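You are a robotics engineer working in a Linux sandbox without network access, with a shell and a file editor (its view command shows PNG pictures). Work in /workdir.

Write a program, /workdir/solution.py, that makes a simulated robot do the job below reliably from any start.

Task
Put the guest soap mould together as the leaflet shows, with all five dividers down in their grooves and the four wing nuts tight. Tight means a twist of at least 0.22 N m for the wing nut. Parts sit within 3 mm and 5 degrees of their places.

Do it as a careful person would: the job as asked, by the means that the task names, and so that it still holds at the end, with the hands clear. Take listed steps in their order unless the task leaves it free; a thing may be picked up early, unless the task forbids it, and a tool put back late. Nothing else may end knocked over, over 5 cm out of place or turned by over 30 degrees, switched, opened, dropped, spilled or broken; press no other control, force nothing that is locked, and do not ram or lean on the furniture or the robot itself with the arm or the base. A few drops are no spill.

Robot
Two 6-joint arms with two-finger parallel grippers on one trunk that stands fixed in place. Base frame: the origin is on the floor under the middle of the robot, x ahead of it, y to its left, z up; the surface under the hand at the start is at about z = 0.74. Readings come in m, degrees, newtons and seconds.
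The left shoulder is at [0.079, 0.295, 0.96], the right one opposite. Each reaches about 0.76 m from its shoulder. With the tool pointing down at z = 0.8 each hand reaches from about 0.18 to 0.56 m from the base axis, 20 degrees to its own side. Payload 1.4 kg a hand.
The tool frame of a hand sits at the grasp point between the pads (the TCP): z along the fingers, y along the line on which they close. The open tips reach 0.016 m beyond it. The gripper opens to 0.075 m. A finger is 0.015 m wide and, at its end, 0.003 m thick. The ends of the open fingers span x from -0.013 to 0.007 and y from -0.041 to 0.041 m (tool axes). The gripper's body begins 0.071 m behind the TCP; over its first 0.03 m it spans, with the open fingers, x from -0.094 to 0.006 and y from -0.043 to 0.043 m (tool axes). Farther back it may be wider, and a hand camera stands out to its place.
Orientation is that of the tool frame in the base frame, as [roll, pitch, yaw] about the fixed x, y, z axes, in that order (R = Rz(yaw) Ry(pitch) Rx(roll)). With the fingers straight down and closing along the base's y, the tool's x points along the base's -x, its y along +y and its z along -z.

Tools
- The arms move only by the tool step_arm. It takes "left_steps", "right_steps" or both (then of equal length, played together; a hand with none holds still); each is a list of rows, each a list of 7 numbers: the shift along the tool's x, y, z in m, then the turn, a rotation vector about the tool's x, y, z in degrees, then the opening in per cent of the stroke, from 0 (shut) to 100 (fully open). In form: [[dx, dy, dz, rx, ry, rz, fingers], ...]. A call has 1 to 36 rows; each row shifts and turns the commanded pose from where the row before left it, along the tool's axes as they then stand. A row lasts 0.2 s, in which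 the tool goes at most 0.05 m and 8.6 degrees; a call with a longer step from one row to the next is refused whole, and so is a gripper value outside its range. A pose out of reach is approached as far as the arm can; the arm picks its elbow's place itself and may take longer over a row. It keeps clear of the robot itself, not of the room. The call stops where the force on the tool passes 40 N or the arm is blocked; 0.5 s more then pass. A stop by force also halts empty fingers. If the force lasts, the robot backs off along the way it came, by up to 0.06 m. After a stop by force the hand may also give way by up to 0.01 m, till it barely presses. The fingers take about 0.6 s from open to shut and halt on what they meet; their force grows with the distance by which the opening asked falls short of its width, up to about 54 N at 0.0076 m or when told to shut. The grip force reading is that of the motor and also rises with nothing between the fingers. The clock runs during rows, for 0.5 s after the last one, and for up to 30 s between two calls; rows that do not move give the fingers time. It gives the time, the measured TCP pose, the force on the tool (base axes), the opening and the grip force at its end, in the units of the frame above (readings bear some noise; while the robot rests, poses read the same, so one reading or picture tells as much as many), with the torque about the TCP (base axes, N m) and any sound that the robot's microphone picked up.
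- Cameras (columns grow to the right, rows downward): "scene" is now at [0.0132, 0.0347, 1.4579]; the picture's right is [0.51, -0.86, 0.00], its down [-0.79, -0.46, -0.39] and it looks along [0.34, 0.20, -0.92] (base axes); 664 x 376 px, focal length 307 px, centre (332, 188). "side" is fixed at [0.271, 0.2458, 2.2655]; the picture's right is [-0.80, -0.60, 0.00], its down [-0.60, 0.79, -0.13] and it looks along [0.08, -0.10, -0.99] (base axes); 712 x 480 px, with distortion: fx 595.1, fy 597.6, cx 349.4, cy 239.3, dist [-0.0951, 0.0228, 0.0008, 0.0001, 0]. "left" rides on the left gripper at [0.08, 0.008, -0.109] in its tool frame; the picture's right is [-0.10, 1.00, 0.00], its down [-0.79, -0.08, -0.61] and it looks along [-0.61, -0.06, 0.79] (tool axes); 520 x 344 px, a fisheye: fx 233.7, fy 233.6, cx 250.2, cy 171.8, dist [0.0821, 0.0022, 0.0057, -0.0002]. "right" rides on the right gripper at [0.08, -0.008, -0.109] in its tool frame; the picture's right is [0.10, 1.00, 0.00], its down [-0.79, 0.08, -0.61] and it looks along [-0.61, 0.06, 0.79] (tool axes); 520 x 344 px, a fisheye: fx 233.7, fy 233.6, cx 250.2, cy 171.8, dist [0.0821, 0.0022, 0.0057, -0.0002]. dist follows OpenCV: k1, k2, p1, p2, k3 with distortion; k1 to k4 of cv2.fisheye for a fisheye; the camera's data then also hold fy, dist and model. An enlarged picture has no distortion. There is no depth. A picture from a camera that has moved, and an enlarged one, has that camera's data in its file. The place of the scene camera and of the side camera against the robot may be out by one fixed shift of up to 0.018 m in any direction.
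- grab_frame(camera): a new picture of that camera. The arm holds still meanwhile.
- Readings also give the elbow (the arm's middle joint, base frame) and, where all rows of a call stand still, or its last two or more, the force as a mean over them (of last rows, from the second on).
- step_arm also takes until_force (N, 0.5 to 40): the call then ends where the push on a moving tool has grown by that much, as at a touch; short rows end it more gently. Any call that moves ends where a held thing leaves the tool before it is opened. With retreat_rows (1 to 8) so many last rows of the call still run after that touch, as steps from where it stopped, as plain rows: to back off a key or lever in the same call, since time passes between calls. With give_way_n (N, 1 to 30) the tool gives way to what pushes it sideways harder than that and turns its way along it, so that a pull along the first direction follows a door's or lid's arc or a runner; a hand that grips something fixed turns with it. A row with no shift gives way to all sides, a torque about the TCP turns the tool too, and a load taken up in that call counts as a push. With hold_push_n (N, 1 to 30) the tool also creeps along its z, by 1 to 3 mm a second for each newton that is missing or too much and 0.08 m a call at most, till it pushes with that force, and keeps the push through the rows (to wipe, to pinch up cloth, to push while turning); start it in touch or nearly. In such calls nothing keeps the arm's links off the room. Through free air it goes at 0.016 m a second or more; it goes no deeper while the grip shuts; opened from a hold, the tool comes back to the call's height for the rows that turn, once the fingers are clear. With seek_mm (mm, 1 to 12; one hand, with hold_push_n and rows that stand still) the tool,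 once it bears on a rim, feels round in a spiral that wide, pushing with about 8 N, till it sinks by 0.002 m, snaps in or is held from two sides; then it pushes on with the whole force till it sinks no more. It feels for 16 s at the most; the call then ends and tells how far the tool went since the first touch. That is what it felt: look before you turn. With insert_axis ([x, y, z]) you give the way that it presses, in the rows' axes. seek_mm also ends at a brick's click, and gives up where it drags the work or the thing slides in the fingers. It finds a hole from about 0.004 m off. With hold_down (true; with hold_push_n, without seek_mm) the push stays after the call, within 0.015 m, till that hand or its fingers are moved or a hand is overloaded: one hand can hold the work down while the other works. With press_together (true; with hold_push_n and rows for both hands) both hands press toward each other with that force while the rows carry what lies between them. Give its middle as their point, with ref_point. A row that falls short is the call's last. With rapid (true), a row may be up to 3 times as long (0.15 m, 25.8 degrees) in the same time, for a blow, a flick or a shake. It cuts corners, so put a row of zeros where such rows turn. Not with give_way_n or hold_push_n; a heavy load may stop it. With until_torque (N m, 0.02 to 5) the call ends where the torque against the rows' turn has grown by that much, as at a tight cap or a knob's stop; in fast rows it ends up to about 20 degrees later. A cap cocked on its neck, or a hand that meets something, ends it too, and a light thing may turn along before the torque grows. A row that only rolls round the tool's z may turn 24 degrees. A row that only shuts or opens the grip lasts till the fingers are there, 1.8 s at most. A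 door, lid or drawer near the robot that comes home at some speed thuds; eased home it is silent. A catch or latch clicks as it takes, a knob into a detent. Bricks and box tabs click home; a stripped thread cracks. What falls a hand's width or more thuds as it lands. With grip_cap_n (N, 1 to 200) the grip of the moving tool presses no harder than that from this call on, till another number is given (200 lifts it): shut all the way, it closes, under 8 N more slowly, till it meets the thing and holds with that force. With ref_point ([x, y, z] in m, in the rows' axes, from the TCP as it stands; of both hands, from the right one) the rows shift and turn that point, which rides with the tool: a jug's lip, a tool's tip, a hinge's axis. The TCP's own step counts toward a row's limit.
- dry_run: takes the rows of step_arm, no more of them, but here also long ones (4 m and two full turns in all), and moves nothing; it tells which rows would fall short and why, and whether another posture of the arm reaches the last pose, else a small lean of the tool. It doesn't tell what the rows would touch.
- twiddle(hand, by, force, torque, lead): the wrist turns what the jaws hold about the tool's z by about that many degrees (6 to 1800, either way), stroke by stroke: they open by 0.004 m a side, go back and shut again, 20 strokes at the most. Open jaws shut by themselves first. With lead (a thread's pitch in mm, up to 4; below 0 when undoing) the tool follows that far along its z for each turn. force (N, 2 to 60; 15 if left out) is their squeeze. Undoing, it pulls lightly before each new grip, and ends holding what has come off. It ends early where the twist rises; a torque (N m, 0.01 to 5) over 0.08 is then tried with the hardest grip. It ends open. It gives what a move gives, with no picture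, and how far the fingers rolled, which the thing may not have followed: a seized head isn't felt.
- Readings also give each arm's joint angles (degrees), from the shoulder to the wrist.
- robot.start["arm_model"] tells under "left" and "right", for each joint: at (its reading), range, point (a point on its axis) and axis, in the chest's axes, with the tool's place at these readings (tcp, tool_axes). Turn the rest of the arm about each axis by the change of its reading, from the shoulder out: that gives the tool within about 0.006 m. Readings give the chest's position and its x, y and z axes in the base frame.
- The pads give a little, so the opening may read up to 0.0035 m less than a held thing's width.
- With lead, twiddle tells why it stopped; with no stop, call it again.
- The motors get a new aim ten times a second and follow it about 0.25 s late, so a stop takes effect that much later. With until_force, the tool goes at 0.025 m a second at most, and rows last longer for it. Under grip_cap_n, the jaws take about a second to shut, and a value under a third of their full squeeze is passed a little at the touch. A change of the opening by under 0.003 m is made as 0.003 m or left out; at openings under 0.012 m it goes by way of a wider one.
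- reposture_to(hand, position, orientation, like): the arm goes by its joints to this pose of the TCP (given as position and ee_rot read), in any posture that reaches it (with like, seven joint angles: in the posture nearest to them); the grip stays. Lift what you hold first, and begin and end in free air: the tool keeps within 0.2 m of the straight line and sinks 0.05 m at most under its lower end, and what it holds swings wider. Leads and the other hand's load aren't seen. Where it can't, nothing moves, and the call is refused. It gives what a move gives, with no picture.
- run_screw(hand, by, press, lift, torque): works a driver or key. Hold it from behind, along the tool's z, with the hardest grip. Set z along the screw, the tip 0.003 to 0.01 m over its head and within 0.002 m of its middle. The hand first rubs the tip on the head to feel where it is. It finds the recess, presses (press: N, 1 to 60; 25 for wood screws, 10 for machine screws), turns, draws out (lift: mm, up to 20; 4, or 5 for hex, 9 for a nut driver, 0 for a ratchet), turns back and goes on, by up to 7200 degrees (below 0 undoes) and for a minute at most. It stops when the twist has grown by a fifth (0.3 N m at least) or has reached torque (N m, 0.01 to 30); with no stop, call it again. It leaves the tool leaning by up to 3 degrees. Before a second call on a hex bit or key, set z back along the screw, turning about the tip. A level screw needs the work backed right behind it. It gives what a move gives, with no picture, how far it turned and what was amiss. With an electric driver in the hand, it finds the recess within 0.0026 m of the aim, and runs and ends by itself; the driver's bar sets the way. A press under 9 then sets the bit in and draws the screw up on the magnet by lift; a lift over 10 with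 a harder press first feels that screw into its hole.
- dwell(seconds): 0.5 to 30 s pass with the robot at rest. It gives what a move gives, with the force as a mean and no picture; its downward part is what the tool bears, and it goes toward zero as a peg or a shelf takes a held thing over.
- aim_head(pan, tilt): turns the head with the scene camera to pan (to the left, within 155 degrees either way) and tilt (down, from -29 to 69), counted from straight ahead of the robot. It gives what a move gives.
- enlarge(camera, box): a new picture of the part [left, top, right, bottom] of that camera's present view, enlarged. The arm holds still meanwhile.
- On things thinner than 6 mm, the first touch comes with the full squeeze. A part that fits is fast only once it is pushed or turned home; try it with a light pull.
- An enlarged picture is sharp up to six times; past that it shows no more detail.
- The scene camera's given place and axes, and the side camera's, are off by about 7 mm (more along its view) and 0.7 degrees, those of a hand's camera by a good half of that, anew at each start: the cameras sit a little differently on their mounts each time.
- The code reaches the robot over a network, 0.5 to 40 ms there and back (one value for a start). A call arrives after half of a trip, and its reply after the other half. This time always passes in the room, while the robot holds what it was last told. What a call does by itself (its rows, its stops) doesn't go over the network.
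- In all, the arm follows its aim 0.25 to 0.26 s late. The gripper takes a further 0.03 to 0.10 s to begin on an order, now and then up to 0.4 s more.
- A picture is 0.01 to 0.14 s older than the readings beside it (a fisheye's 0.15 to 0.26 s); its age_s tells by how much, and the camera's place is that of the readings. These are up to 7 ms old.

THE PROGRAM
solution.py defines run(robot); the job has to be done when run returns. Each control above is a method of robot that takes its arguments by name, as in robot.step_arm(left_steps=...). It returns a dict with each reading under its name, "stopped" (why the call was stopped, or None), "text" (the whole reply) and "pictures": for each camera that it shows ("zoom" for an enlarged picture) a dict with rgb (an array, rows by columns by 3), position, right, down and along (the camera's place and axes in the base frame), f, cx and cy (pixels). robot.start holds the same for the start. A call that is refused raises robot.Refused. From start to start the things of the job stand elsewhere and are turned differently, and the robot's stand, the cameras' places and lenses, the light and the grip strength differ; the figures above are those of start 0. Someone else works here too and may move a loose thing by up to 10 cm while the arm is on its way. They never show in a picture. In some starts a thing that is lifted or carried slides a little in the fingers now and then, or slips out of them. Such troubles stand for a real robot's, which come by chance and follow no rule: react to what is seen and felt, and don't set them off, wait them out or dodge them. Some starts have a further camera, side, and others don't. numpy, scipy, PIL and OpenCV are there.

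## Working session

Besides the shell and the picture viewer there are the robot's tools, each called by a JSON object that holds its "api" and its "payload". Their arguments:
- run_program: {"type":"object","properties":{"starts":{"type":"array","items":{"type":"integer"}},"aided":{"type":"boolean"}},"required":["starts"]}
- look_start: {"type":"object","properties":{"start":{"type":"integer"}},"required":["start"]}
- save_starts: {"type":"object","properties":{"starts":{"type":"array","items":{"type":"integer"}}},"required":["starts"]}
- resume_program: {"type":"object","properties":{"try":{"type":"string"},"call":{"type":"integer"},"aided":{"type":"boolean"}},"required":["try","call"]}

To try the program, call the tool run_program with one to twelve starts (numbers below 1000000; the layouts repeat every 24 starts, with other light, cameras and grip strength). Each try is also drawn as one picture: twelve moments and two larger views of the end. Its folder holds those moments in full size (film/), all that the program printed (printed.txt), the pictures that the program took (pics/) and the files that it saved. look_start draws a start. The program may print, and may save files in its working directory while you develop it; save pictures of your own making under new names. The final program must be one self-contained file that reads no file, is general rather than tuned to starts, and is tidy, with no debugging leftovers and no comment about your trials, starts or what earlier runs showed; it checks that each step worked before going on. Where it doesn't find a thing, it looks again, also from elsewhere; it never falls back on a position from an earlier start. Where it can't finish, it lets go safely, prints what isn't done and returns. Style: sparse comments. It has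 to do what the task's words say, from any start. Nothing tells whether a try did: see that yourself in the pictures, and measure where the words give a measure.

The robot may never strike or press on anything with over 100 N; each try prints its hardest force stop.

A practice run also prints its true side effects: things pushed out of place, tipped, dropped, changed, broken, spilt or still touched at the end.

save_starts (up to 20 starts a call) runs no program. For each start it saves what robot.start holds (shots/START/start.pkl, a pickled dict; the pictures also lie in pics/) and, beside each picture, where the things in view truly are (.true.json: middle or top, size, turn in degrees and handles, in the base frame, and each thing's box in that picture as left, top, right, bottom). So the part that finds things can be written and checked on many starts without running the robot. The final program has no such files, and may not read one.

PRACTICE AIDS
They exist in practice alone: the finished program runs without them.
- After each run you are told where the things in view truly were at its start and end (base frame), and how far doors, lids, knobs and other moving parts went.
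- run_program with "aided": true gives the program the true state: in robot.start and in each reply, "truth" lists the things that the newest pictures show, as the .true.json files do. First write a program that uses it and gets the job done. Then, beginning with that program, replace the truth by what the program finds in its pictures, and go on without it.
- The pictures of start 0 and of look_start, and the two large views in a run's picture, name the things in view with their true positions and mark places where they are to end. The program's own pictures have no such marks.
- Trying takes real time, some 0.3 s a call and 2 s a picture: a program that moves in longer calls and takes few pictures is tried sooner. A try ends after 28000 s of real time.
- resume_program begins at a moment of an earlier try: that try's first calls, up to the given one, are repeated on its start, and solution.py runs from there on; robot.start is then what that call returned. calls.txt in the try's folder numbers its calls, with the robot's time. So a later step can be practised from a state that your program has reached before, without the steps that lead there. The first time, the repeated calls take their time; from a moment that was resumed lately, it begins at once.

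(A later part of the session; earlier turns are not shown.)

```bash
cd /workdir; python3 -c "
import cv2,numpy as np,os
for g in range(4):
    ims=[]
    for s in range(g*6,g*6+6):
        im=cv2.imread(f'shots/{s}/pics/000_scene.png'); cv2.putText(im,str(s),(5,25),0,0.9,(0,0,255),2); ims.append(im)
    cv2.imwrite(f'pics/m{g}.png',np.vstack([np.hstack(ims[i:i+2]) for i in (0,2,4)]))
import json,glob,pickle
for s in range(24):
    T={}
    for f in glob.glob(f'shots/{s}/pics/*.true.json'):
        for t in json.load(open(f))['things']:
            T[(t['name'],tuple(t['centre']))]=t
    d=pickle.load(open(f'shots/{s}/start.pkl','rb'))
    print('==',s,len(T),d['left_position'],d['right_position'],d['head pan, tilt'],list(d['pictures']),d['chest position'])
    for k in sorted(T): print('   ',k,T[k]['yaw'],T[k]['size'],T[k]['tilt'])
"
```

```text
== 0 16 [0.33, 0.2155, 0.9817] [0.2775, -0.4413, 1.014] [30.4, 66.9] ['scene', 'right', 'left', 'side'] [-0.0001, 0.0001, 0.96]
    ('clamp bar', (0.252, 0.156, 0.747)) -87.0 [0.172, 0.03, 0.015] 0
    ('clamp bar', (0.307, 0.13, 0.747)) -89.0 [0.172, 0.03, 0.015] 0
    ('long divider', (0.5, -0.074, 0.771)) -1.0 [0.177, 0.003, 0.05] 0
    ('long divider', (0.501, -0.039, 0.771)) -1.0 [0.177, 0.003, 0.05] 0
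    ('long mould wall', (0.32, 0.311, 0.761)) 173.0 [0.244, 0.018, 0.042] 0
    ('long mould wall', (0.577, 0.408, 0.761)) 26.0 [0.244, 0.018, 0.042] 0
    ('mould base', (0.442, 0.121, 0.783)) -95.0 [0.248, 0.176, 0.087] 0
    ('short divider', (0.499, -0.179, 0.771)) -1.0 [0.133, 0.003, 0.05] 0
    ('short divider', (0.499, -0.144, 0.771)) -1.0 [0.133, 0.003, 0.05] 0
    ('short divider', (0.5, -0.109, 0.771)) -1.0 [0.133, 0.003, 0.05] 0
    ('short mould wall', (0.288, 0.5, 0.761)) 3.0 [0.135, 0.012, 0.042] 0
    ('short mould wall', (0.306, 0.439, 0.761)) -172.0 [0.135, 0.012, 0.042] 0
    ('wing nut', (0.294, -0.086, 0.749)) -4.0 [0.034, 0.015, 0.018] 0
    ('wing nut', (0.355, -0.139, 0.749)) -99.0 [0.034, 0.015, 0.018] 0
    ('wing nut', (0.361, -0.067, 0.749)) 155.0 [0.034, 0.015, 0.018] 0
    ('wing nut', (0.581, 0.019, 0.749)) -132.0 [0.034, 0.015, 0.018] 0
== 1 16 [0.3136, 0.1132, 0.9628] [0.2604, -0.4667, 0.9599] [13.4, 57.3] ['scene', 'right', 'left', 'side'] [0.0001, 0.0001, 0.9599]
    ('clamp bar', (0.33, 0.109, 0.747)) 99.0 [0.172, 0.03, 0.015] 0
    ('clamp bar', (0.407, 0.132, 0.747)) -77.0 [0.172, 0.03, 0.015] 0
    ('long divider', (0.539, -0.121, 0.771)) 2.0 [0.177, 0.003, 0.05] 0
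    ('long divider', (0.54, -0.156, 0.771)) 2.0 [0.177, 0.003, 0.05] 0
    ('long mould wall', (0.42, 0.265, 0.761)) -178.0 [0.244, 0.018, 0.042] 0
    ('long mould wall', (0.535, 0.307, 0.761)) 180.0 [0.244, 0.018, 0.042] 0
    ('mould base', (0.564, 0.087, 0.783)) 92.0 [0.248, 0.176, 0.087] 0
    ('short divider', (0.541, -0.191, 0.771)) 2.0 [0.133, 0.003, 0.05] 0
    ('short divider', (0.542, -0.226, 0.771)) 2.0 [0.133, 0.003, 0.05] 0
    ('short divider', (0.543, -0.261, 0.771)) 2.0 [0.133, 0.003, 0.05] 0
    ('short mould wall', (0.335, 0.435, 0.761)) -73.0 [0.135, 0.012, 0.042] 0
    ('short mould wall', (0.672, 0.401, 0.761)) -88.0 [0.135, 0.012, 0.042] 0
    ('wing nut', (0.357, -0.051, 0.749)) 69.0 [0.034, 0.015, 0.018] 0
    ('wing nut', (0.386, -0.199, 0.749)) -77.0 [0.034, 0.015, 0.018] 0
    ('wing nut', (0.431, -0.076, 0.749)) -50.0 [0.034, 0.015, 0.018] 0
    ('wing nut', (0.71, -0.075, 0.749)) -23.0 [0.034, 0.015, 0.018] 0
== 2 16 [0.2672, 0.0519, 0.9966] [0.271, -0.195, 1.0275] [12.9, 62.5] ['scene', 'right', 'left', 'side'] [0.0001, -0.0, 0.96]
    ('clamp bar', (0.243, -0.068, 0.747)) -93.0 [0.172, 0.03, 0.015] 0
    ('clamp bar', (0.313, 0.113, 0.747)) -101.0 [0.172, 0.03, 0.015] 0
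    ('long divider', (0.436, -0.12, 0.771)) 23.0 [0.177, 0.003, 0.05] 0
    ('long divider', (0.449, -0.153, 0.771)) 23.0 [0.177, 0.003, 0.05] 0
    ('long mould wall', (0.42, 0.322, 0.761)) 170.0 [0.244, 0.018, 0.042] 0
    ('long mould wall', (0.449, 0.258, 0.761)) -177.0 [0.244, 0.018, 0.042] 0
    ('mould base', (0.484, 0.087, 0.783)) 82.0 [0.248, 0.176, 0.087] 0
    ('short divider', (0.463, -0.185, 0.771)) 23.0 [0.133, 0.003, 0.05] 0
    ('short divider', (0.477, -0.217, 0.771)) 23.0 [0.133, 0.003, 0.05] 0
    ('short divider', (0.49, -0.249, 0.771)) 23.0 [0.133, 0.003, 0.05] 0
    ('short mould wall', (0.212, 0.289, 0.761)) -86.0 [0.135, 0.012, 0.042] 0
    ('short mould wall', (0.371, 0.422, 0.761)) 168.0 [0.135, 0.012, 0.042] 0
    ('wing nut', (0.261, -0.24, 0.749)) -97.0 [0.034, 0.015, 0.018] 0
    ('wing nut', (0.305, -0.159, 0.749)) -120.0 [0.034, 0.015, 0.018] 0
    ('wing nut', (0.32, -0.106, 0.749)) 104.0 [0.034, 0.015, 0.018] 0
    ('wing nut', (0.363, -0.241, 0.749)) 96.0 [0.034, 0.015, 0.018] 0
== 3 16 [0.2983, 0.1492, 1.0282] [0.3167, -0.1066, 0.9821] [20.5, 61.9] ['scene', 'right', 'left', 'side'] [-0.0, 0.0, 0.96]
    ('clamp bar', (0.282, 0.173, 0.747)) -81.0 [0.172, 0.03, 0.015] 0
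    ('clamp bar', (0.372, 0.183, 0.747)) -88.0 [0.172, 0.03, 0.015] 0
    ('long divider', (0.552, -0.016, 0.771)) 4.0 [0.177, 0.003, 0.05] 0
    ('long divider', (0.554, -0.051, 0.771)) 4.0 [0.177, 0.003, 0.05] 0
    ('long mould wall', (0.485, 0.407, 0.761)) 180.0 [0.244, 0.018, 0.042] 0
    ('long mould wall', (0.507, 0.356, 0.761)) 7.0 [0.244, 0.018, 0.042] 0
    ('mould base', (0.539, 0.166, 0.783)) -85.0 [0.248, 0.176, 0.087] 0
    ('short divider', (0.556, -0.085, 0.771)) 4.0 [0.133, 0.003, 0.05] 0
    ('short divider', (0.559, -0.12, 0.771)) 4.0 [0.133, 0.003, 0.05] 0
    ('short divider', (0.561, -0.155, 0.771)) 4.0 [0.133, 0.003, 0.05] 0
    ('short mould wall', (0.296, 0.401, 0.761)) 95.0 [0.135, 0.012, 0.042] 0
    ('short mould wall', (0.389, 0.497, 0.761)) -147.0 [0.135, 0.012, 0.042] 0
    ('wing nut', (0.267, -0.022, 0.749)) 165.0 [0.034, 0.015, 0.018] 0
    ('wing nut', (0.31, -0.149, 0.749)) -130.0 [0.034, 0.015, 0.018] 0
    ('wing nut', (0.365, -0.027, 0.749)) -93.0 [0.034, 0.015, 0.018] 0
    ('wing nut', (0.386, -0.159, 0.749)) 76.0 [0.034, 0.015, 0.018] 0
== 4 16 [0.2832, 0.1752, 1.0197] [0.3161, -0.1046, 0.9816] [13.8, 63.4] ['scene', 'right', 'left', 'side'] [0.0001, 0.0, 0.96]
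    ('clamp bar', (0.231, 0.109, 0.747)) -83.0 [0.172, 0.03, 0.015] 0
    ('clamp bar', (0.3, 0.135, 0.747)) -95.0 [0.172, 0.03, 0.015] 0
    ('long divider', (0.488, -0.082, 0.771)) -12.0 [0.177, 0.003, 0.05] 0
    ('long divider', (0.496, -0.048, 0.771)) -12.0 [0.177, 0.003, 0.05] 0
    ('long mould wall', (0.43, 0.368, 0.761)) 171.0 [0.244, 0.018, 0.042] 0
    ('long mould wall', (0.434, 0.305, 0.761)) -176.0 [0.244, 0.018, 0.042] 0
    ('mould base', (0.436, 0.146, 0.783)) -90.0 [0.248, 0.176, 0.087] 0
    ('short divider', (0.467, -0.185, 0.771)) -12.0 [0.133, 0.003, 0.05] 0
    ('short divider', (0.474, -0.151, 0.771)) -12.0 [0.133, 0.003, 0.05] 0
    ('short divider', (0.481, -0.117, 0.771)) -12.0 [0.133, 0.003, 0.05] 0
    ('short mould wall', (0.237, 0.297, 0.761)) -50.0 [0.135, 0.012, 0.042] 0
    ('short mould wall', (0.381, 0.431, 0.761)) -179.0 [0.135, 0.012, 0.042] 0
    ('wing nut', (0.233, -0.114, 0.749)) -91.0 [0.034, 0.015, 0.018] 0
    ('wing nut', (0.331, -0.011, 0.749)) -87.0 [0.034, 0.015, 0.018] 0
    ('wing nut', (0.363, -0.106, 0.749)) 141.0 [0.034, 0.015, 0.018] 0
    ('wing nut', (0.567, 0.007, 0.749)) 149.0 [0.034, 0.015, 0.018] 0
== 5 16 [0.287, 0.4228, 0.9596] [0.3073, -0.2475, 0.9627] [3.7, 59.9] ['scene', 'right', 'left', 'side'] [0.0001, 0.0, 0.96]
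    ('clamp bar', (0.294, 0.058, 0.747)) -99.0 [0.172, 0.03, 0.015] 0
    ('clamp bar', (0.357, 0.03, 0.747)) -89.0 [0.172, 0.03, 0.015] 0
    ('long divider', (0.447, -0.161, 0.771)) -16.0 [0.177, 0.003, 0.05] 0
    ('long divider', (0.456, -0.127, 0.771)) -16.0 [0.177, 0.003, 0.05] 0
    ('long mould wall', (0.478, 0.196, 0.761)) 173.0 [0.244, 0.018, 0.042] 0
    ('long mould wall', (0.497, 0.262, 0.761)) 180.0 [0.244, 0.018, 0.042] 0
    ('mould base', (0.524, 0.009, 0.783)) -3.0 [0.248, 0.176, 0.087] 0
    ('short divider', (0.417, -0.261, 0.771)) -16.0 [0.133, 0.003, 0.05] 0
    ('short divider', (0.427, -0.228, 0.771)) -16.0 [0.133, 0.003, 0.05] 0
    ('short divider', (0.437, -0.194, 0.771)) -16.0 [0.133, 0.003, 0.05] 0
    ('short mould wall', (0.3, 0.37, 0.761)) 49.0 [0.135, 0.012, 0.042] 0
    ('short mould wall', (0.644, 0.305, 0.761)) 173.0 [0.135, 0.012, 0.042] 0
    ('wing nut', (0.271, -0.24, 0.749)) -2.0 [0.034, 0.015, 0.018] 0
    ('wing nut', (0.29, 0.259, 0.749)) 0.0 [0.034, 0.015, 0.018] 0
    ('wing nut', (0.316, -0.172, 0.749)) -27.0 [0.034, 0.015, 0.018] 0
    ('wing nut', (0.33, -0.1, 0.749)) 37.0 [0.034, 0.015, 0.018] 0
== 6 16 [0.2763, 0.1895, 1.0166] [0.296, -0.4143, 0.9795] [24.8, 57.1] ['scene', 'right', 'left', 'side'] [-0.0, 0.0, 0.96]
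    ('clamp bar', (0.338, 0.218, 0.747)) -102.0 [0.172, 0.03, 0.015] 0
    ('clamp bar', (0.405, 0.194, 0.747)) -88.0 [0.172, 0.03, 0.015] 0
    ('long divider', (0.59, -0.044, 0.771)) -6.0 [0.177, 0.003, 0.05] 0
    ('long divider', (0.594, -0.009, 0.771)) -6.0 [0.177, 0.003, 0.05] 0
    ('long mould wall', (0.427, 0.367, 0.761)) 4.0 [0.244, 0.018, 0.042] 0
    ('long mould wall', (0.48, 0.427, 0.761)) 175.0 [0.244, 0.018, 0.042] 0
    ('mould base', (0.531, 0.188, 0.783)) -88.0 [0.248, 0.176, 0.087] 0
    ('short divider', (0.58, -0.149, 0.771)) -6.0 [0.133, 0.003, 0.05] 0
    ('short divider', (0.583, -0.114, 0.771)) -6.0 [0.133, 0.003, 0.05] 0
    ('short divider', (0.587, -0.079, 0.771)) -6.0 [0.133, 0.003, 0.05] 0
    ('short mould wall', (0.376, 0.513, 0.761)) -177.0 [0.135, 0.012, 0.042] 0
    ('short mould wall', (0.66, 0.211, 0.761)) 97.0 [0.135, 0.012, 0.042] 0
    ('wing nut', (0.319, -0.089, 0.749)) 74.0 [0.034, 0.015, 0.018] 0
    ('wing nut', (0.326, 0.012, 0.749)) 153.0 [0.034, 0.015, 0.018] 0
    ('wing nut', (0.356, -0.087, 0.749)) -93.0 [0.034, 0.015, 0.018] 0
    ('wing nut', (0.387, 0.004, 0.749)) 73.0 [0.034, 0.015, 0.018] 0
== 7 16 [0.2859, 0.2744, 1.0156] [0.3013, -0.3928, 0.9592] [37.5, 61.3] ['scene', 'right', 'left', 'side'] [0.0, 0.0001, 0.9599]
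    ('clamp bar', (0.34, 0.421, 0.747)) -84.0 [0.172, 0.03, 0.015] 0
    ('clamp bar', (0.386, 0.194, 0.747)) -140.0 [0.172, 0.03, 0.015] 0
    ('long divider', (0.544, 0.081, 0.771)) 2.0 [0.177, 0.003, 0.05] 0
    ('long divider', (0.545, 0.046, 0.771)) 2.0 [0.177, 0.003, 0.05] 0
    ('long mould wall', (0.528, 0.496, 0.761)) 174.0 [0.244, 0.018, 0.042] 0
    ('long mould wall', (0.546, 0.411, 0.761)) -174.0 [0.244, 0.018, 0.042] 0
    ('mould base', (0.588, 0.244, 0.783)) 90.0 [0.248, 0.176, 0.087] 0
    ('short divider', (0.546, 0.011, 0.771)) 2.0 [0.133, 0.003, 0.05] 0
    ('short divider', (0.547, -0.024, 0.771)) 2.0 [0.133, 0.003, 0.05] 0
    ('short divider', (0.548, -0.059, 0.771)) 2.0 [0.133, 0.003, 0.05] 0
    ('short mould wall', (0.375, 0.558, 0.761)) 0.0 [0.135, 0.012, 0.042] 0
    ('short mould wall', (0.468, 0.612, 0.761)) 8.0 [0.135, 0.012, 0.042] 0
    ('wing nut', (0.342, -0.111, 0.749)) 21.0 [0.034, 0.015, 0.018] 0
    ('wing nut', (0.36, 0.025, 0.749)) -158.0 [0.034, 0.015, 0.018] 0
    ('wing nut', (0.379, -0.041, 0.749)) 96.0 [0.034, 0.015, 0.018] 0
    ('wing nut', (0.411, -0.099, 0.749)) 36.0 [0.034, 0.015, 0.018] 0
== 8 16 [0.3161, 0.1093, 0.9814] [0.2938, -0.1572, 0.9814] [-6.7, 66.4] ['scene', 'right', 'left', 'side'] [-0.0001, -0.0001, 0.9599]
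    ('clamp bar', (0.348, 0.036, 0.747)) -88.0 [0.172, 0.03, 0.015] 0
    ('clamp bar', (0.428, 0.02, 0.747)) -88.0 [0.172, 0.03, 0.015] 0
    ('long divider', (0.578, -0.149, 0.771)) 2.0 [0.177, 0.003, 0.05] 0
    ('long divider', (0.579, -0.184, 0.771)) 2.0 [0.177, 0.003, 0.05] 0
    ('long mould wall', (0.538, 0.265, 0.761)) 180.0 [0.244, 0.018, 0.042] 0
    ('long mould wall', (0.554, 0.212, 0.761)) -179.0 [0.244, 0.018, 0.042] 0
    ('mould base', (0.576, 0.012, 0.783)) -88.0 [0.248, 0.176, 0.087] 0
    ('short divider', (0.581, -0.219, 0.771)) 2.0 [0.133, 0.003, 0.05] 0
    ('short divider', (0.582, -0.254, 0.771)) 2.0 [0.133, 0.003, 0.05] 0
    ('short divider', (0.584, -0.289, 0.771)) 2.0 [0.133, 0.003, 0.05] 0
    ('short mould wall', (0.342, 0.342, 0.761)) -81.0 [0.135, 0.012, 0.042] 0
    ('short mould wall', (0.52, 0.366, 0.761)) -117.0 [0.135, 0.012, 0.042] 0
    ('wing nut', (0.351, -0.15, 0.749)) -91.0 [0.034, 0.015, 0.018] 0
    ('wing nut', (0.354, -0.263, 0.749)) -68.0 [0.034, 0.015, 0.018] 0
    ('wing nut', (0.427, -0.261, 0.749)) 31.0 [0.034, 0.015, 0.018] 0
    ('wing nut', (0.459, -0.158, 0.749)) -93.0 [0.034, 0.015, 0.018] 0
== 9 16 [0.271, 0.0704, 1.0154] [0.2579, -0.4664, 1.0266] [8.9, 51.0] ['scene', 'right', 'left', 'side'] [0.0002, 0.0001, 0.9599]
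    ('clamp bar', (0.273, 0.0, 0.747)) -90.0 [0.172, 0.03, 0.015] 0
    ('clamp bar', (0.373, 0.136, 0.747)) -85.0 [0.172, 0.03, 0.015] 0
    ('long divider', (0.5, -0.114, 0.771)) -1.0 [0.177, 0.003, 0.05] 0
    ('long divider', (0.5, -0.079, 0.771)) -1.0 [0.177, 0.003, 0.05] 0
    ('long mould wall', (0.512, 0.29, 0.761)) -179.0 [0.244, 0.018, 0.042] 0
    ('long mould wall', (0.515, 0.251, 0.761)) -180.0 [0.244, 0.018, 0.042] 0
    ('mould base', (0.531, 0.077, 0.783)) -91.0 [0.248, 0.176, 0.087] 0
    ('short divider', (0.498, -0.219, 0.771)) -1.0 [0.133, 0.003, 0.05] 0
    ('short divider', (0.499, -0.184, 0.771)) -1.0 [0.133, 0.003, 0.05] 0
    ('short divider', (0.499, -0.149, 0.771)) -1.0 [0.133, 0.003, 0.05] 0
    ('short mould wall', (0.343, 0.408, 0.761)) 61.0 [0.135, 0.012, 0.042] 0
    ('short mould wall', (0.463, 0.407, 0.761)) -25.0 [0.135, 0.012, 0.042] 0
    ('wing nut', (0.278, -0.202, 0.749)) -163.0 [0.034, 0.015, 0.018] 0
    ('wing nut', (0.296, -0.119, 0.749)) 157.0 [0.034, 0.015, 0.018] 0
    ('wing nut', (0.332, -0.057, 0.749)) 151.0 [0.034, 0.015, 0.018] 0
    ('wing nut', (0.727, -0.108, 0.749)) 9.0 [0.034, 0.015, 0.018] 0
== 10 16 [0.2911, 0.1619, 1.0314] [0.286, -0.4272, 0.98] [11.1, 60.4] ['scene', 'right', 'left', 'side'] [-0.0001, -0.0, 0.9599]
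    ('clamp bar', (0.302, 0.162, 0.747)) -93.0 [0.172, 0.03, 0.015] 0
    ('clamp bar', (0.361, 0.103, 0.747)) -93.0 [0.172, 0.03, 0.015] 0
    ('long divider', (0.54, -0.066, 0.771)) 3.0 [0.177, 0.003, 0.05] 0
    ('long divider', (0.542, -0.101, 0.771)) 3.0 [0.177, 0.003, 0.05] 0
    ('long mould wall', (0.479, 0.307, 0.761)) 177.0 [0.244, 0.018, 0.042] 0
    ('long mould wall', (0.499, 0.355, 0.761)) 178.0 [0.244, 0.018, 0.042] 0
    ('mould base', (0.499, 0.115, 0.783)) -88.0 [0.248, 0.176, 0.087] 0
    ('short divider', (0.543, -0.136, 0.771)) 3.0 [0.133, 0.003, 0.05] 0
    ('short divider', (0.545, -0.171, 0.771)) 3.0 [0.133, 0.003, 0.05] 0
    ('short divider', (0.547, -0.206, 0.771)) 3.0 [0.133, 0.003, 0.05] 0
    ('short mould wall', (0.339, 0.491, 0.761)) -152.0 [0.135, 0.012, 0.042] 0
    ('short mould wall', (0.499, 0.444, 0.761)) -172.0 [0.135, 0.012, 0.042] 0
    ('wing nut', (0.249, 0.142, 0.749)) 110.0 [0.034, 0.015, 0.018] 0
    ('wing nut', (0.377, -0.107, 0.749)) -135.0 [0.034, 0.015, 0.018] 0
    ('wing nut', (0.379, -0.044, 0.749)) 168.0 [0.034, 0.015, 0.018] 0
    ('wing nut', (0.636, 0.063, 0.749)) -97.0 [0.034, 0.015, 0.018] 0
== 11 16 [0.2844, 0.4281, 0.9798] [0.3199, -0.2309, 0.9822] [12.0, 51.6] ['scene', 'right', 'left', 'side'] [-0.0001, 0.0001, 0.96]
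    ('clamp bar', (0.264, 0.07, 0.747)) -90.0 [0.172, 0.03, 0.015] 0
    ('clamp bar', (0.37, -0.005, 0.747)) -103.0 [0.172, 0.03, 0.015] 0
    ('long divider', (0.528, -0.104, 0.771)) 5.0 [0.177, 0.003, 0.05] 0
    ('long divider', (0.531, -0.138, 0.771)) 5.0 [0.177, 0.003, 0.05] 0
    ('long mould wall', (0.42, 0.254, 0.761)) 7.0 [0.244, 0.018, 0.042] 0
    ('long mould wall', (0.621, 0.32, 0.761)) -179.0 [0.244, 0.018, 0.042] 0
    ('mould base', (0.515, 0.081, 0.783)) -86.0 [0.248, 0.176, 0.087] 0
    ('short divider', (0.534, -0.173, 0.771)) 5.0 [0.133, 0.003, 0.05] 0
    ('short divider', (0.537, -0.208, 0.771)) 5.0 [0.133, 0.003, 0.05] 0
< truncated lines 198-212 >
...base', (0.501, 0.169, 0.783)) -86.0 [0.248, 0.176, 0.087] 0
    ('short divider', (0.51, -0.135, 0.771)) 0.0 [0.133, 0.003, 0.05] 0
    ('short divider', (0.51, -0.1, 0.771)) 0.0 [0.133, 0.003, 0.05] 0
    ('short divider', (0.51, -0.065, 0.771)) 0.0 [0.133, 0.003, 0.05] 0
    ('short mould wall', (0.302, 0.526, 0.761)) 56.0 [0.135, 0.012, 0.042] 0
    ('short mould wall', (0.339, 0.253, 0.761)) -92.0 [0.135, 0.012, 0.042] 0
    ('wing nut', (0.29, -0.01, 0.749)) -49.0 [0.034, 0.015, 0.018] 0
    ('wing nut', (0.395, -0.123, 0.749)) -4.0 [0.034, 0.015, 0.018] 0
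    ('wing nut', (0.418, -0.075, 0.749)) -81.0 [0.034, 0.015, 0.018] 0
    ('wing nut', (0.665, -0.075, 0.749)) -176.0 [0.034, 0.015, 0.018] 0
== 13 16 [0.3283, 0.2214, 0.9818] [0.289, -0.4192, 0.9786] [23.5, 63.0] ['scene', 'right', 'left', 'side'] [0.0, -0.0001, 0.9601]
    ('clamp bar', (0.291, 0.169, 0.747)) -88.0 [0.172, 0.03, 0.015] 0
    ('clamp bar', (0.355, 0.206, 0.747)) -81.0 [0.172, 0.03, 0.015] 0
    ('long divider', (0.498, 0.008, 0.771)) 2.0 [0.177, 0.003, 0.05] 0
    ('long divider', (0.499, -0.027, 0.771)) 2.0 [0.177, 0.003, 0.05] 0
    ('long mould wall', (0.498, 0.362, 0.761)) -174.0 [0.244, 0.018, 0.042] 0
    ('long mould wall', (0.636, 0.479, 0.761)) 174.0 [0.244, 0.018, 0.042] 0
    ('mould base', (0.53, 0.192, 0.783)) -94.0 [0.248, 0.176, 0.087] 0
    ('short divider', (0.501, -0.062, 0.771)) 2.0 [0.133, 0.003, 0.05] 0
    ('short divider', (0.502, -0.097, 0.771)) 2.0 [0.133, 0.003, 0.05] 0
    ('short divider', (0.504, -0.132, 0.771)) 2.0 [0.133, 0.003, 0.05] 0
    ('short mould wall', (0.386, 0.52, 0.761)) 7.0 [0.135, 0.012, 0.042] 0
    ('short mould wall', (0.544, 0.429, 0.761)) -6.0 [0.135, 0.012, 0.042] 0
    ('wing nut', (0.27, -0.033, 0.749)) -148.0 [0.034, 0.015, 0.018] 0
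    ('wing nut', (0.281, 0.031, 0.749)) -29.0 [0.034, 0.015, 0.018] 0
    ('wing nut', (0.382, 0.092, 0.749)) -1.0 [0.034, 0.015, 0.018] 0
    ('wing nut', (0.386, -0.089, 0.749)) -180.0 [0.034, 0.015, 0.018] 0
== 14 16 [0.2693, 0.0554, 0.9833] [0.277, -0.1866, 1.0254] [4.1, 59.6] ['scene', 'right', 'left', 'side'] [0.0001, 0.0001, 0.9598]
    ('clamp bar', (0.293, -0.014, 0.747)) -88.0 [0.172, 0.03, 0.015] 0
    ('clamp bar', (0.387, 0.041, 0.747)) -88.0 [0.172, 0.03, 0.015] 0
    ('long divider', (0.528, -0.201, 0.771)) -14.0 [0.177, 0.003, 0.05] 0
    ('long divider', (0.537, -0.167, 0.771)) -14.0 [0.177, 0.003, 0.05] 0
    ('long mould wall', (0.388, 0.28, 0.761)) 11.0 [0.244, 0.018, 0.042] 0
    ('long mould wall', (0.481, 0.188, 0.761)) -177.0 [0.244, 0.018, 0.042] 0
    ('mould base', (0.525, 0.015, 0.783)) -93.0 [0.248, 0.176, 0.087] 0
    ('short divider', (0.504, -0.303, 0.771)) -14.0 [0.133, 0.003, 0.05] 0
    ('short divider', (0.512, -0.269, 0.771)) -14.0 [0.133, 0.003, 0.05] 0
    ('short divider', (0.52, -0.235, 0.771)) -14.0 [0.133, 0.003, 0.05] 0
    ('short mould wall', (0.451, 0.427, 0.761)) 34.0 [0.135, 0.012, 0.042] 0
    ('short mould wall', (0.632, 0.334, 0.761)) 33.0 [0.135, 0.012, 0.042] 0
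    ('wing nut', (0.291, -0.178, 0.749)) 58.0 [0.034, 0.015, 0.018] 0
    ('wing nut', (0.315, -0.232, 0.749)) -178.0 [0.034, 0.015, 0.018] 0
    ('wing nut', (0.341, -0.287, 0.749)) -177.0 [0.034, 0.015, 0.018] 0
    ('wing nut', (0.344, -0.165, 0.749)) 3.0 [0.034, 0.015, 0.018] 0
== 15 16 [0.3295, 0.2174, 0.9931] [0.3221, -0.0927, 0.9622] [24.3, 61.2] ['scene', 'right', 'left', 'side'] [-0.0, 0.0001, 0.96]
    ('clamp bar', (0.338, 0.131, 0.747)) 91.0 [0.172, 0.03, 0.015] 0
    ('clamp bar', (0.405, 0.255, 0.747)) -91.0 [0.172, 0.03, 0.015] 0
    ('long divider', (0.545, -0.043, 0.771)) -10.0 [0.177, 0.003, 0.05] 0
    ('long divider', (0.551, -0.009, 0.771)) -10.0 [0.177, 0.003, 0.05] 0
    ('long mould wall', (0.333, 0.432, 0.761)) -75.0 [0.244, 0.018, 0.042] 0
    ('long mould wall', (0.617, 0.39, 0.761)) 3.0 [0.244, 0.018, 0.042] 0
    ('mould base', (0.565, 0.134, 0.783)) -180.0 [0.248, 0.176, 0.087] 0
    ('short divider', (0.527, -0.147, 0.771)) -10.0 [0.133, 0.003, 0.05] 0
    ('short divider', (0.533, -0.112, 0.771)) -10.0 [0.133, 0.003, 0.05] 0
    ('short divider', (0.539, -0.078, 0.771)) -10.0 [0.133, 0.003, 0.05] 0
    ('short mould wall', (0.441, 0.465, 0.761)) 74.0 [0.135, 0.012, 0.042] 0
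    ('short mould wall', (0.586, 0.457, 0.761)) -152.0 [0.135, 0.012, 0.042] 0
    ('wing nut', (0.324, -0.116, 0.749)) 44.0 [0.034, 0.015, 0.018] 0
    ('wing nut', (0.328, 0.256, 0.749)) 76.0 [0.034, 0.015, 0.018] 0
    ('wing nut', (0.355, -0.019, 0.749)) 91.0 [0.034, 0.015, 0.018] 0
    ('wing nut', (0.402, -0.113, 0.749)) 15.0 [0.034, 0.015, 0.018] 0
== 16 16 [0.3104, 0.1208, 0.9826] [0.298, -0.1496, 0.9818] [10.7, 62.3] ['scene', 'right', 'left', 'side'] [-0.0001, -0.0, 0.9601]
    ('clamp bar', (0.25, 0.092, 0.747)) -89.0 [0.172, 0.03, 0.015] 0
    ('clamp bar', (0.332, 0.077, 0.747)) -85.0 [0.172, 0.03, 0.015] 0
    ('long divider', (0.457, -0.126, 0.771)) 7.0 [0.177, 0.003, 0.05] 0
    ('long divider', (0.461, -0.161, 0.771)) 7.0 [0.177, 0.003, 0.05] 0
    ('long mould wall', (0.427, 0.258, 0.761)) 173.0 [0.244, 0.018, 0.042] 0
    ('long mould wall', (0.44, 0.323, 0.761)) -172.0 [0.244, 0.018, 0.042] 0
    ('mould base', (0.478, 0.064, 0.783)) -94.0 [0.248, 0.176, 0.087] 0
    ('short divider', (0.465, -0.195, 0.771)) 7.0 [0.133, 0.003, 0.05] 0
    ('short divider', (0.47, -0.23, 0.771)) 7.0 [0.133, 0.003, 0.05] 0
    ('short divider', (0.474, -0.265, 0.771)) 7.0 [0.133, 0.003, 0.05] 0
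    ('short mould wall', (0.229, 0.347, 0.761)) 96.0 [0.135, 0.012, 0.042] 0
    ('short mould wall', (0.386, 0.446, 0.761)) 39.0 [0.135, 0.012, 0.042] 0
    ('wing nut', (0.25, -0.24, 0.749)) 21.0 [0.034, 0.015, 0.018] 0
    ('wing nut', (0.267, -0.149, 0.749)) 43.0 [0.034, 0.015, 0.018] 0
    ('wing nut', (0.291, -0.083, 0.749)) -110.0 [0.034, 0.015, 0.018] 0
    ('wing nut', (0.363, -0.219, 0.749)) 107.0 [0.034, 0.015, 0.018] 0
== 17 16 [0.3151, 0.1132, 0.9826] [0.2626, -0.4599, 1.0254] [8.2, 56.1] ['scene', 'right', 'left', 'side'] [-0.0, 0.0, 0.96]
    ('clamp bar', (0.381, 0.204, 0.747)) -86.0 [0.172, 0.03, 0.015] 0
    ('clamp bar', (0.447, 0.127, 0.747)) -86.0 [0.172, 0.03, 0.015] 0
    ('long divider', (0.557, -0.122, 0.771)) 18.0 [0.177, 0.003, 0.05] 0
    ('long divider', (0.568, -0.155, 0.771)) 18.0 [0.177, 0.003, 0.05] 0
    ('long mould wall', (0.561, 0.258, 0.761)) 173.0 [0.244, 0.018, 0.042] 0
    ('long mould wall', (0.561, 0.32, 0.761)) -178.0 [0.244, 0.018, 0.042] 0
    ('mould base', (0.626, 0.081, 0.783)) -82.0 [0.248, 0.176, 0.087] 0
    ('short divider', (0.579, -0.189, 0.771)) 18.0 [0.133, 0.003, 0.05] 0
    ('short divider', (0.59, -0.222, 0.771)) 18.0 [0.133, 0.003, 0.05] 0
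    ('short divider', (0.601, -0.255, 0.771)) 18.0 [0.133, 0.003, 0.05] 0
    ('short mould wall', (0.465, 0.363, 0.761)) 180.0 [0.135, 0.012, 0.042] 0
    ('short mould wall', (0.533, 0.431, 0.761)) -14.0 [0.135, 0.012, 0.042] 0
    ('wing nut', (0.387, -0.105, 0.749)) -114.0 [0.034, 0.015, 0.018] 0
    ('wing nut', (0.401, -0.178, 0.749)) 178.0 [0.034, 0.015, 0.018] 0
    ('wing nut', (0.403, -0.003, 0.749)) 36.0 [0.034, 0.015, 0.018] 0
    ('wing nut', (0.441, -0.259, 0.749)) 94.0 [0.034, 0.015, 0.018] 0
== 18 16 [0.2984, 0.1443, 0.9826] [0.2668, -0.4541, 0.9783] [2.2, 58.4] ['scene', 'right', 'left', 'side'] [0.0001, -0.0001, 0.9601]
    ('clamp bar', (0.342, 0.099, 0.747)) -85.0 [0.172, 0.03, 0.015] 0
    ('clamp bar', (0.43, 0.104, 0.747)) 110.0 [0.172, 0.03, 0.015] 0
    ('long divider', (0.56, -0.13, 0.771)) 0.0 [0.177, 0.003, 0.05] 0
    ('long divider', (0.56, -0.095, 0.771)) 0.0 [0.177, 0.003, 0.05] 0
    ('long mould wall', (0.53, 0.233, 0.761)) -175.0 [0.244, 0.018, 0.042] 0
    ('long mould wall', (0.61, 0.406, 0.761)) 172.0 [0.244, 0.018, 0.042] 0
    ('mould base', (0.598, 0.068, 0.783)) -92.0 [0.248, 0.176, 0.087] 0
    ('short divider', (0.56, -0.235, 0.771)) 0.0 [0.133, 0.003, 0.05] 0
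    ('short divider', (0.56, -0.2, 0.771)) 0.0 [0.133, 0.003, 0.05] 0
    ('short divider', (0.56, -0.165, 0.771)) 0.0 [0.133, 0.003, 0.05] 0
    ('short mould wall', (0.373, 0.371, 0.761)) -21.0 [0.135, 0.012, 0.042] 0
    ('short mould wall', (0.5, 0.293, 0.761)) -178.0 [0.135, 0.012, 0.042] 0
    ('wing nut', (0.329, 0.22, 0.749)) 100.0 [0.034, 0.015, 0.018] 0
    ('wing nut', (0.379, -0.227, 0.749)) -10.0 [0.034, 0.015, 0.018] 0
    ('wing nut', (0.435, -0.273, 0.749)) 28.0 [0.034, 0.015, 0.018] 0
    ('wing nut', (0.468, -0.054, 0.749)) 68.0 [0.034, 0.015, 0.018] 0
== 19 16 [0.2912, 0.2679, 0.981] [0.2975, -0.4091, 1.0082] [20.7, 68.8] ['scene', 'right', 'left', 'side'] [-0.0001, 0.0001, 0.9602]
    ('clamp bar', (0.235, 0.324, 0.747)) -105.0 [0.172, 0.03, 0.015] 0
    ('clamp bar', (0.294, 0.128, 0.747)) -104.0 [0.172, 0.03, 0.015] 0
    ('long divider', (0.492, -0.017, 0.771)) 3.0 [0.177, 0.003, 0.05] 0
    ('long divider', (0.494, -0.052, 0.771)) 3.0 [0.177, 0.003, 0.05] 0
    ('long mould wall', (0.443, 0.347, 0.761)) -177.0 [0.244, 0.018, 0.042] 0
    ('long mould wall', (0.478, 0.402, 0.761)) -178.0 [0.244, 0.018, 0.042] 0
    ('mould base', (0.447, 0.178, 0.783)) -88.0 [0.248, 0.176, 0.087] 0
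    ('short divider', (0.496, -0.087, 0.771)) 3.0 [0.133, 0.003, 0.05] 0
    ('short divider', (0.498, -0.122, 0.771)) 3.0 [0.133, 0.003, 0.05] 0
    ('short divider', (0.5, -0.157, 0.771)) 3.0 [0.133, 0.003, 0.05] 0
    ('short mould wall', (0.244, 0.525, 0.761)) -78.0 [0.135, 0.012, 0.042] 0
    ('short mould wall', (0.352, 0.528, 0.761)) 9.0 [0.135, 0.012, 0.042] 0
    ('wing nut', (0.226, 0.163, 0.749)) -93.0 [0.034, 0.015, 0.018] 0
    ('wing nut', (0.247, -0.049, 0.749)) 111.0 [0.034, 0.015, 0.018] 0
    ('wing nut', (0.295, -0.09, 0.749)) -66.0 [0.034, 0.015, 0.018] 0
    ('wing nut', (0.631, 0.048, 0.749)) 102.0 [0.034, 0.015, 0.018] 0
== 20 16 [0.3289, 0.2986, 0.9813] [0.305, -0.3831, 0.979] [13.8, 64.3] ['scene', 'right', 'left', 'side'] [0.0002, 0.0, 0.9601]
    ('clamp bar', (0.336, 0.043, 0.747)) 102.0 [0.172, 0.03, 0.015] 0
    ('clamp bar', (0.394, 0.287, 0.747)) -111.0 [0.172, 0.03, 0.015] 0
    ('long divider', (0.57, 0.03, 0.771)) -10.0 [0.177, 0.003, 0.05] 0
    ('long divider', (0.576, 0.065, 0.771)) -10.0 [0.177, 0.003, 0.05] 0
    ('long mould wall', (0.498, 0.469, 0.761)) 175.0 [0.244, 0.018, 0.042] 0
    ('long mould wall', (0.528, 0.406, 0.761)) -1.0 [0.244, 0.018, 0.042] 0
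    ('mould base', (0.562, 0.241, 0.783)) -88.0 [0.248, 0.176, 0.087] 0
    ('short divider', (0.553, -0.073, 0.771)) -10.0 [0.133, 0.003, 0.05] 0
    ('short divider', (0.559, -0.039, 0.771)) -10.0 [0.133, 0.003, 0.05] 0
    ('short divider', (0.565, -0.004, 0.771)) -10.0 [0.133, 0.003, 0.05] 0
    ('short mould wall', (0.335, 0.503, 0.761)) -107.0 [0.135, 0.012, 0.042] 0
    ('short mould wall', (0.46, 0.56, 0.761)) -51.0 [0.135, 0.012, 0.042] 0
    ('wing nut', (0.309, 0.272, 0.749)) 121.0 [0.034, 0.015, 0.018] 0
    ('wing nut', (0.423, 0.129, 0.749)) 150.0 [0.034, 0.015, 0.018] 0
    ('wing nut', (0.43, 0.069, 0.749)) -27.0 [0.034, 0.015, 0.018] 0
    ('wing nut', (0.45, -0.105, 0.749)) -29.0 [0.034, 0.015, 0.018] 0
== 21 16 [0.3376, 0.2036, 0.9823] [0.2851, -0.43, 0.9799] [29.6, 63.7] ['scene', 'right', 'left', 'side'] [0.0002, -0.0001, 0.9599]
    ('clamp bar', (0.291, 0.289, 0.747)) 103.0 [0.172, 0.03, 0.015] 0
    ('clamp bar', (0.372, 0.155, 0.747)) -91.0 [0.172, 0.03, 0.015] 0
    ('long divider', (0.563, -0.083, 0.771)) -9.0 [0.177, 0.003, 0.05] 0
    ('long divider', (0.569, -0.048, 0.771)) -9.0 [0.177, 0.003, 0.05] 0
    ('long mould wall', (0.495, 0.331, 0.761)) -178.0 [0.244, 0.018, 0.042] 0
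    ('long mould wall', (0.496, 0.284, 0.761)) -178.0 [0.244, 0.018, 0.042] 0
    ('mould base', (0.509, 0.123, 0.783)) -95.0 [0.248, 0.176, 0.087] 0
    ('short divider', (0.547, -0.187, 0.771)) -9.0 [0.133, 0.003, 0.05] 0
    ('short divider', (0.552, -0.152, 0.771)) -9.0 [0.133, 0.003, 0.05] 0
    ('short divider', (0.558, -0.118, 0.771)) -9.0 [0.133, 0.003, 0.05] 0
    ('short mould wall', (0.437, 0.489, 0.761)) -15.0 [0.135, 0.012, 0.042] 0
    ('short mould wall', (0.513, 0.42, 0.761)) 4.0 [0.135, 0.012, 0.042] 0
    ('wing nut', (0.326, 0.012, 0.749)) -79.0 [0.034, 0.015, 0.018] 0
    ('wing nut', (0.375, 0.033, 0.749)) -177.0 [0.034, 0.015, 0.018] 0
    ('wing nut', (0.397, -0.195, 0.749)) 36.0 [0.034, 0.015, 0.018] 0
    ('wing nut', (0.437, -0.114, 0.749)) -142.0 [0.034, 0.015, 0.018] 0
== 22 16 [0.3376, 0.2552, 0.9813] [0.2904, -0.4146, 0.979] [29.5, 57.0] ['scene', 'right', 'left', 'side'] [-0.0, -0.0, 0.9599]
    ('clamp bar', (0.26, 0.288, 0.747)) 79.0 [0.172, 0.03, 0.015] 0
    ('clamp bar', (0.338, 0.147, 0.747)) -81.0 [0.172, 0.03, 0.015] 0
    ('long divider', (0.523, -0.047, 0.771)) -12.0 [0.177, 0.003, 0.05] 0
    ('long divider', (0.531, -0.013, 0.771)) -12.0 [0.177, 0.003, 0.05] 0
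    ('long mould wall', (0.471, 0.347, 0.761)) -178.0 [0.244, 0.018, 0.042] 0
    ('long mould wall', (0.554, 0.415, 0.761)) -167.0 [0.244, 0.018, 0.042] 0
    ('mould base', (0.489, 0.167, 0.783)) -88.0 [0.248, 0.176, 0.087] 0
    ('short divider', (0.501, -0.15, 0.771)) -12.0 [0.133, 0.003, 0.05] 0
    ('short divider', (0.508, -0.115, 0.771)) -12.0 [0.133, 0.003, 0.05] 0
    ('short divider', (0.516, -0.081, 0.771)) -12.0 [0.133, 0.003, 0.05] 0
    ('short mould wall', (0.317, 0.509, 0.761)) 123.0 [0.135, 0.012, 0.042] 0
    ('short mould wall', (0.523, 0.486, 0.761)) 174.0 [0.135, 0.012, 0.042] 0
    ('wing nut', (0.325, -0.117, 0.749)) 164.0 [0.034, 0.015, 0.018] 0
    ('wing nut', (0.329, 0.012, 0.749)) -56.0 [0.034, 0.015, 0.018] 0
    ('wing nut', (0.404, -0.081, 0.749)) -121.0 [0.034, 0.015, 0.018] 0
    ('wing nut', (0.616, 0.06, 0.749)) 42.0 [0.034, 0.015, 0.018] 0
== 23 16 [0.3409, 0.1973, 0.962] [0.2773, -0.4419, 0.9802] [4.7, 59.9] ['scene', 'right', 'left', 'side'] [0.0, -0.0, 0.9599]
    ('clamp bar', (0.302, 0.116, 0.747)) -88.0 [0.172, 0.03, 0.015] 0
    ('clamp bar', (0.389, 0.138, 0.747)) -89.0 [0.172, 0.03, 0.015] 0
    ('long divider', (0.534, -0.09, 0.771)) 3.0 [0.177, 0.003, 0.05] 0
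    ('long divider', (0.536, -0.125, 0.771)) 3.0 [0.177, 0.003, 0.05] 0
    ('long mould wall', (0.432, 0.261, 0.761)) 179.0 [0.244, 0.018, 0.042] 0
    ('long mould wall', (0.485, 0.307, 0.761)) -180.0 [0.244, 0.018, 0.042] 0
    ('mould base', (0.556, 0.091, 0.783)) -87.0 [0.248, 0.176, 0.087] 0
    ('short divider', (0.538, -0.16, 0.771)) 3.0 [0.133, 0.003, 0.05] 0
    ('short divider', (0.54, -0.195, 0.771)) 3.0 [0.133, 0.003, 0.05] 0
    ('short divider', (0.542, -0.23, 0.771)) 3.0 [0.133, 0.003, 0.05] 0
    ('short mould wall', (0.468, 0.415, 0.761)) 15.0 [0.135, 0.012, 0.042] 0
    ('short mould wall', (0.687, 0.399, 0.761)) -117.0 [0.135, 0.012, 0.042] 0
    ('wing nut', (0.25, 0.111, 0.749)) -106.0 [0.034, 0.015, 0.018] 0
    ('wing nut', (0.35, -0.097, 0.749)) 142.0 [0.034, 0.015, 0.018] 0
    ('wing nut', (0.352, -0.189, 0.749)) 146.0 [0.034, 0.015, 0.018] 0
    ('wing nut', (0.414, -0.051, 0.749)) 174.0 [0.034, 0.015, 0.018] 0
```

View /workdir/pics/m0.png

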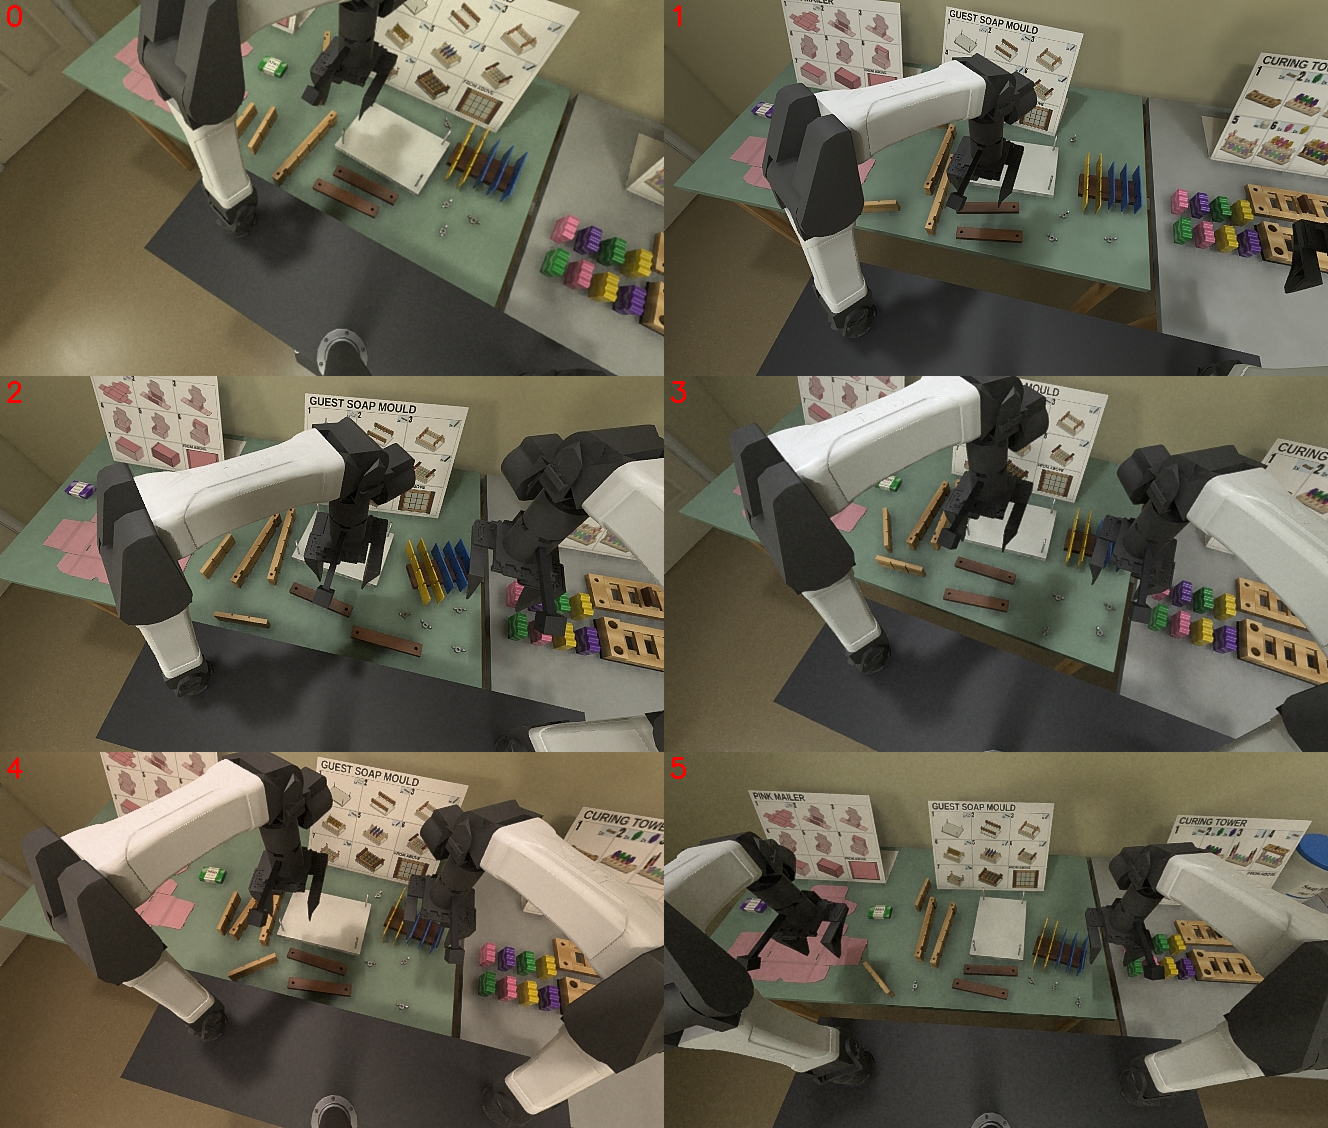

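```bash
cd /workdir; cat > solution.py <<'E'
def run(robot):
    for box in ([262,45,392,145],[264,62,308,92],[305,62,349,92],[345,62,389,92],[264,88,308,118],[305,88,349,118],[345,88,389,118],[264,112,308,142],[305,112,349,142],[345,112,389,142],
                [290,130,380,215],[240,120,310,220],[365,160,435,230],[280,205,390,262],[185,200,240,250]):
        r = robot.enlarge(camera='scene', box=box)
        p = r['pictures']['zoom']
        print({k:(v if k!='rgb' else v.shape) for k,v in p.items()})
    print(r['text'])
    print(r.keys())
E

```

```text
(no output)
```

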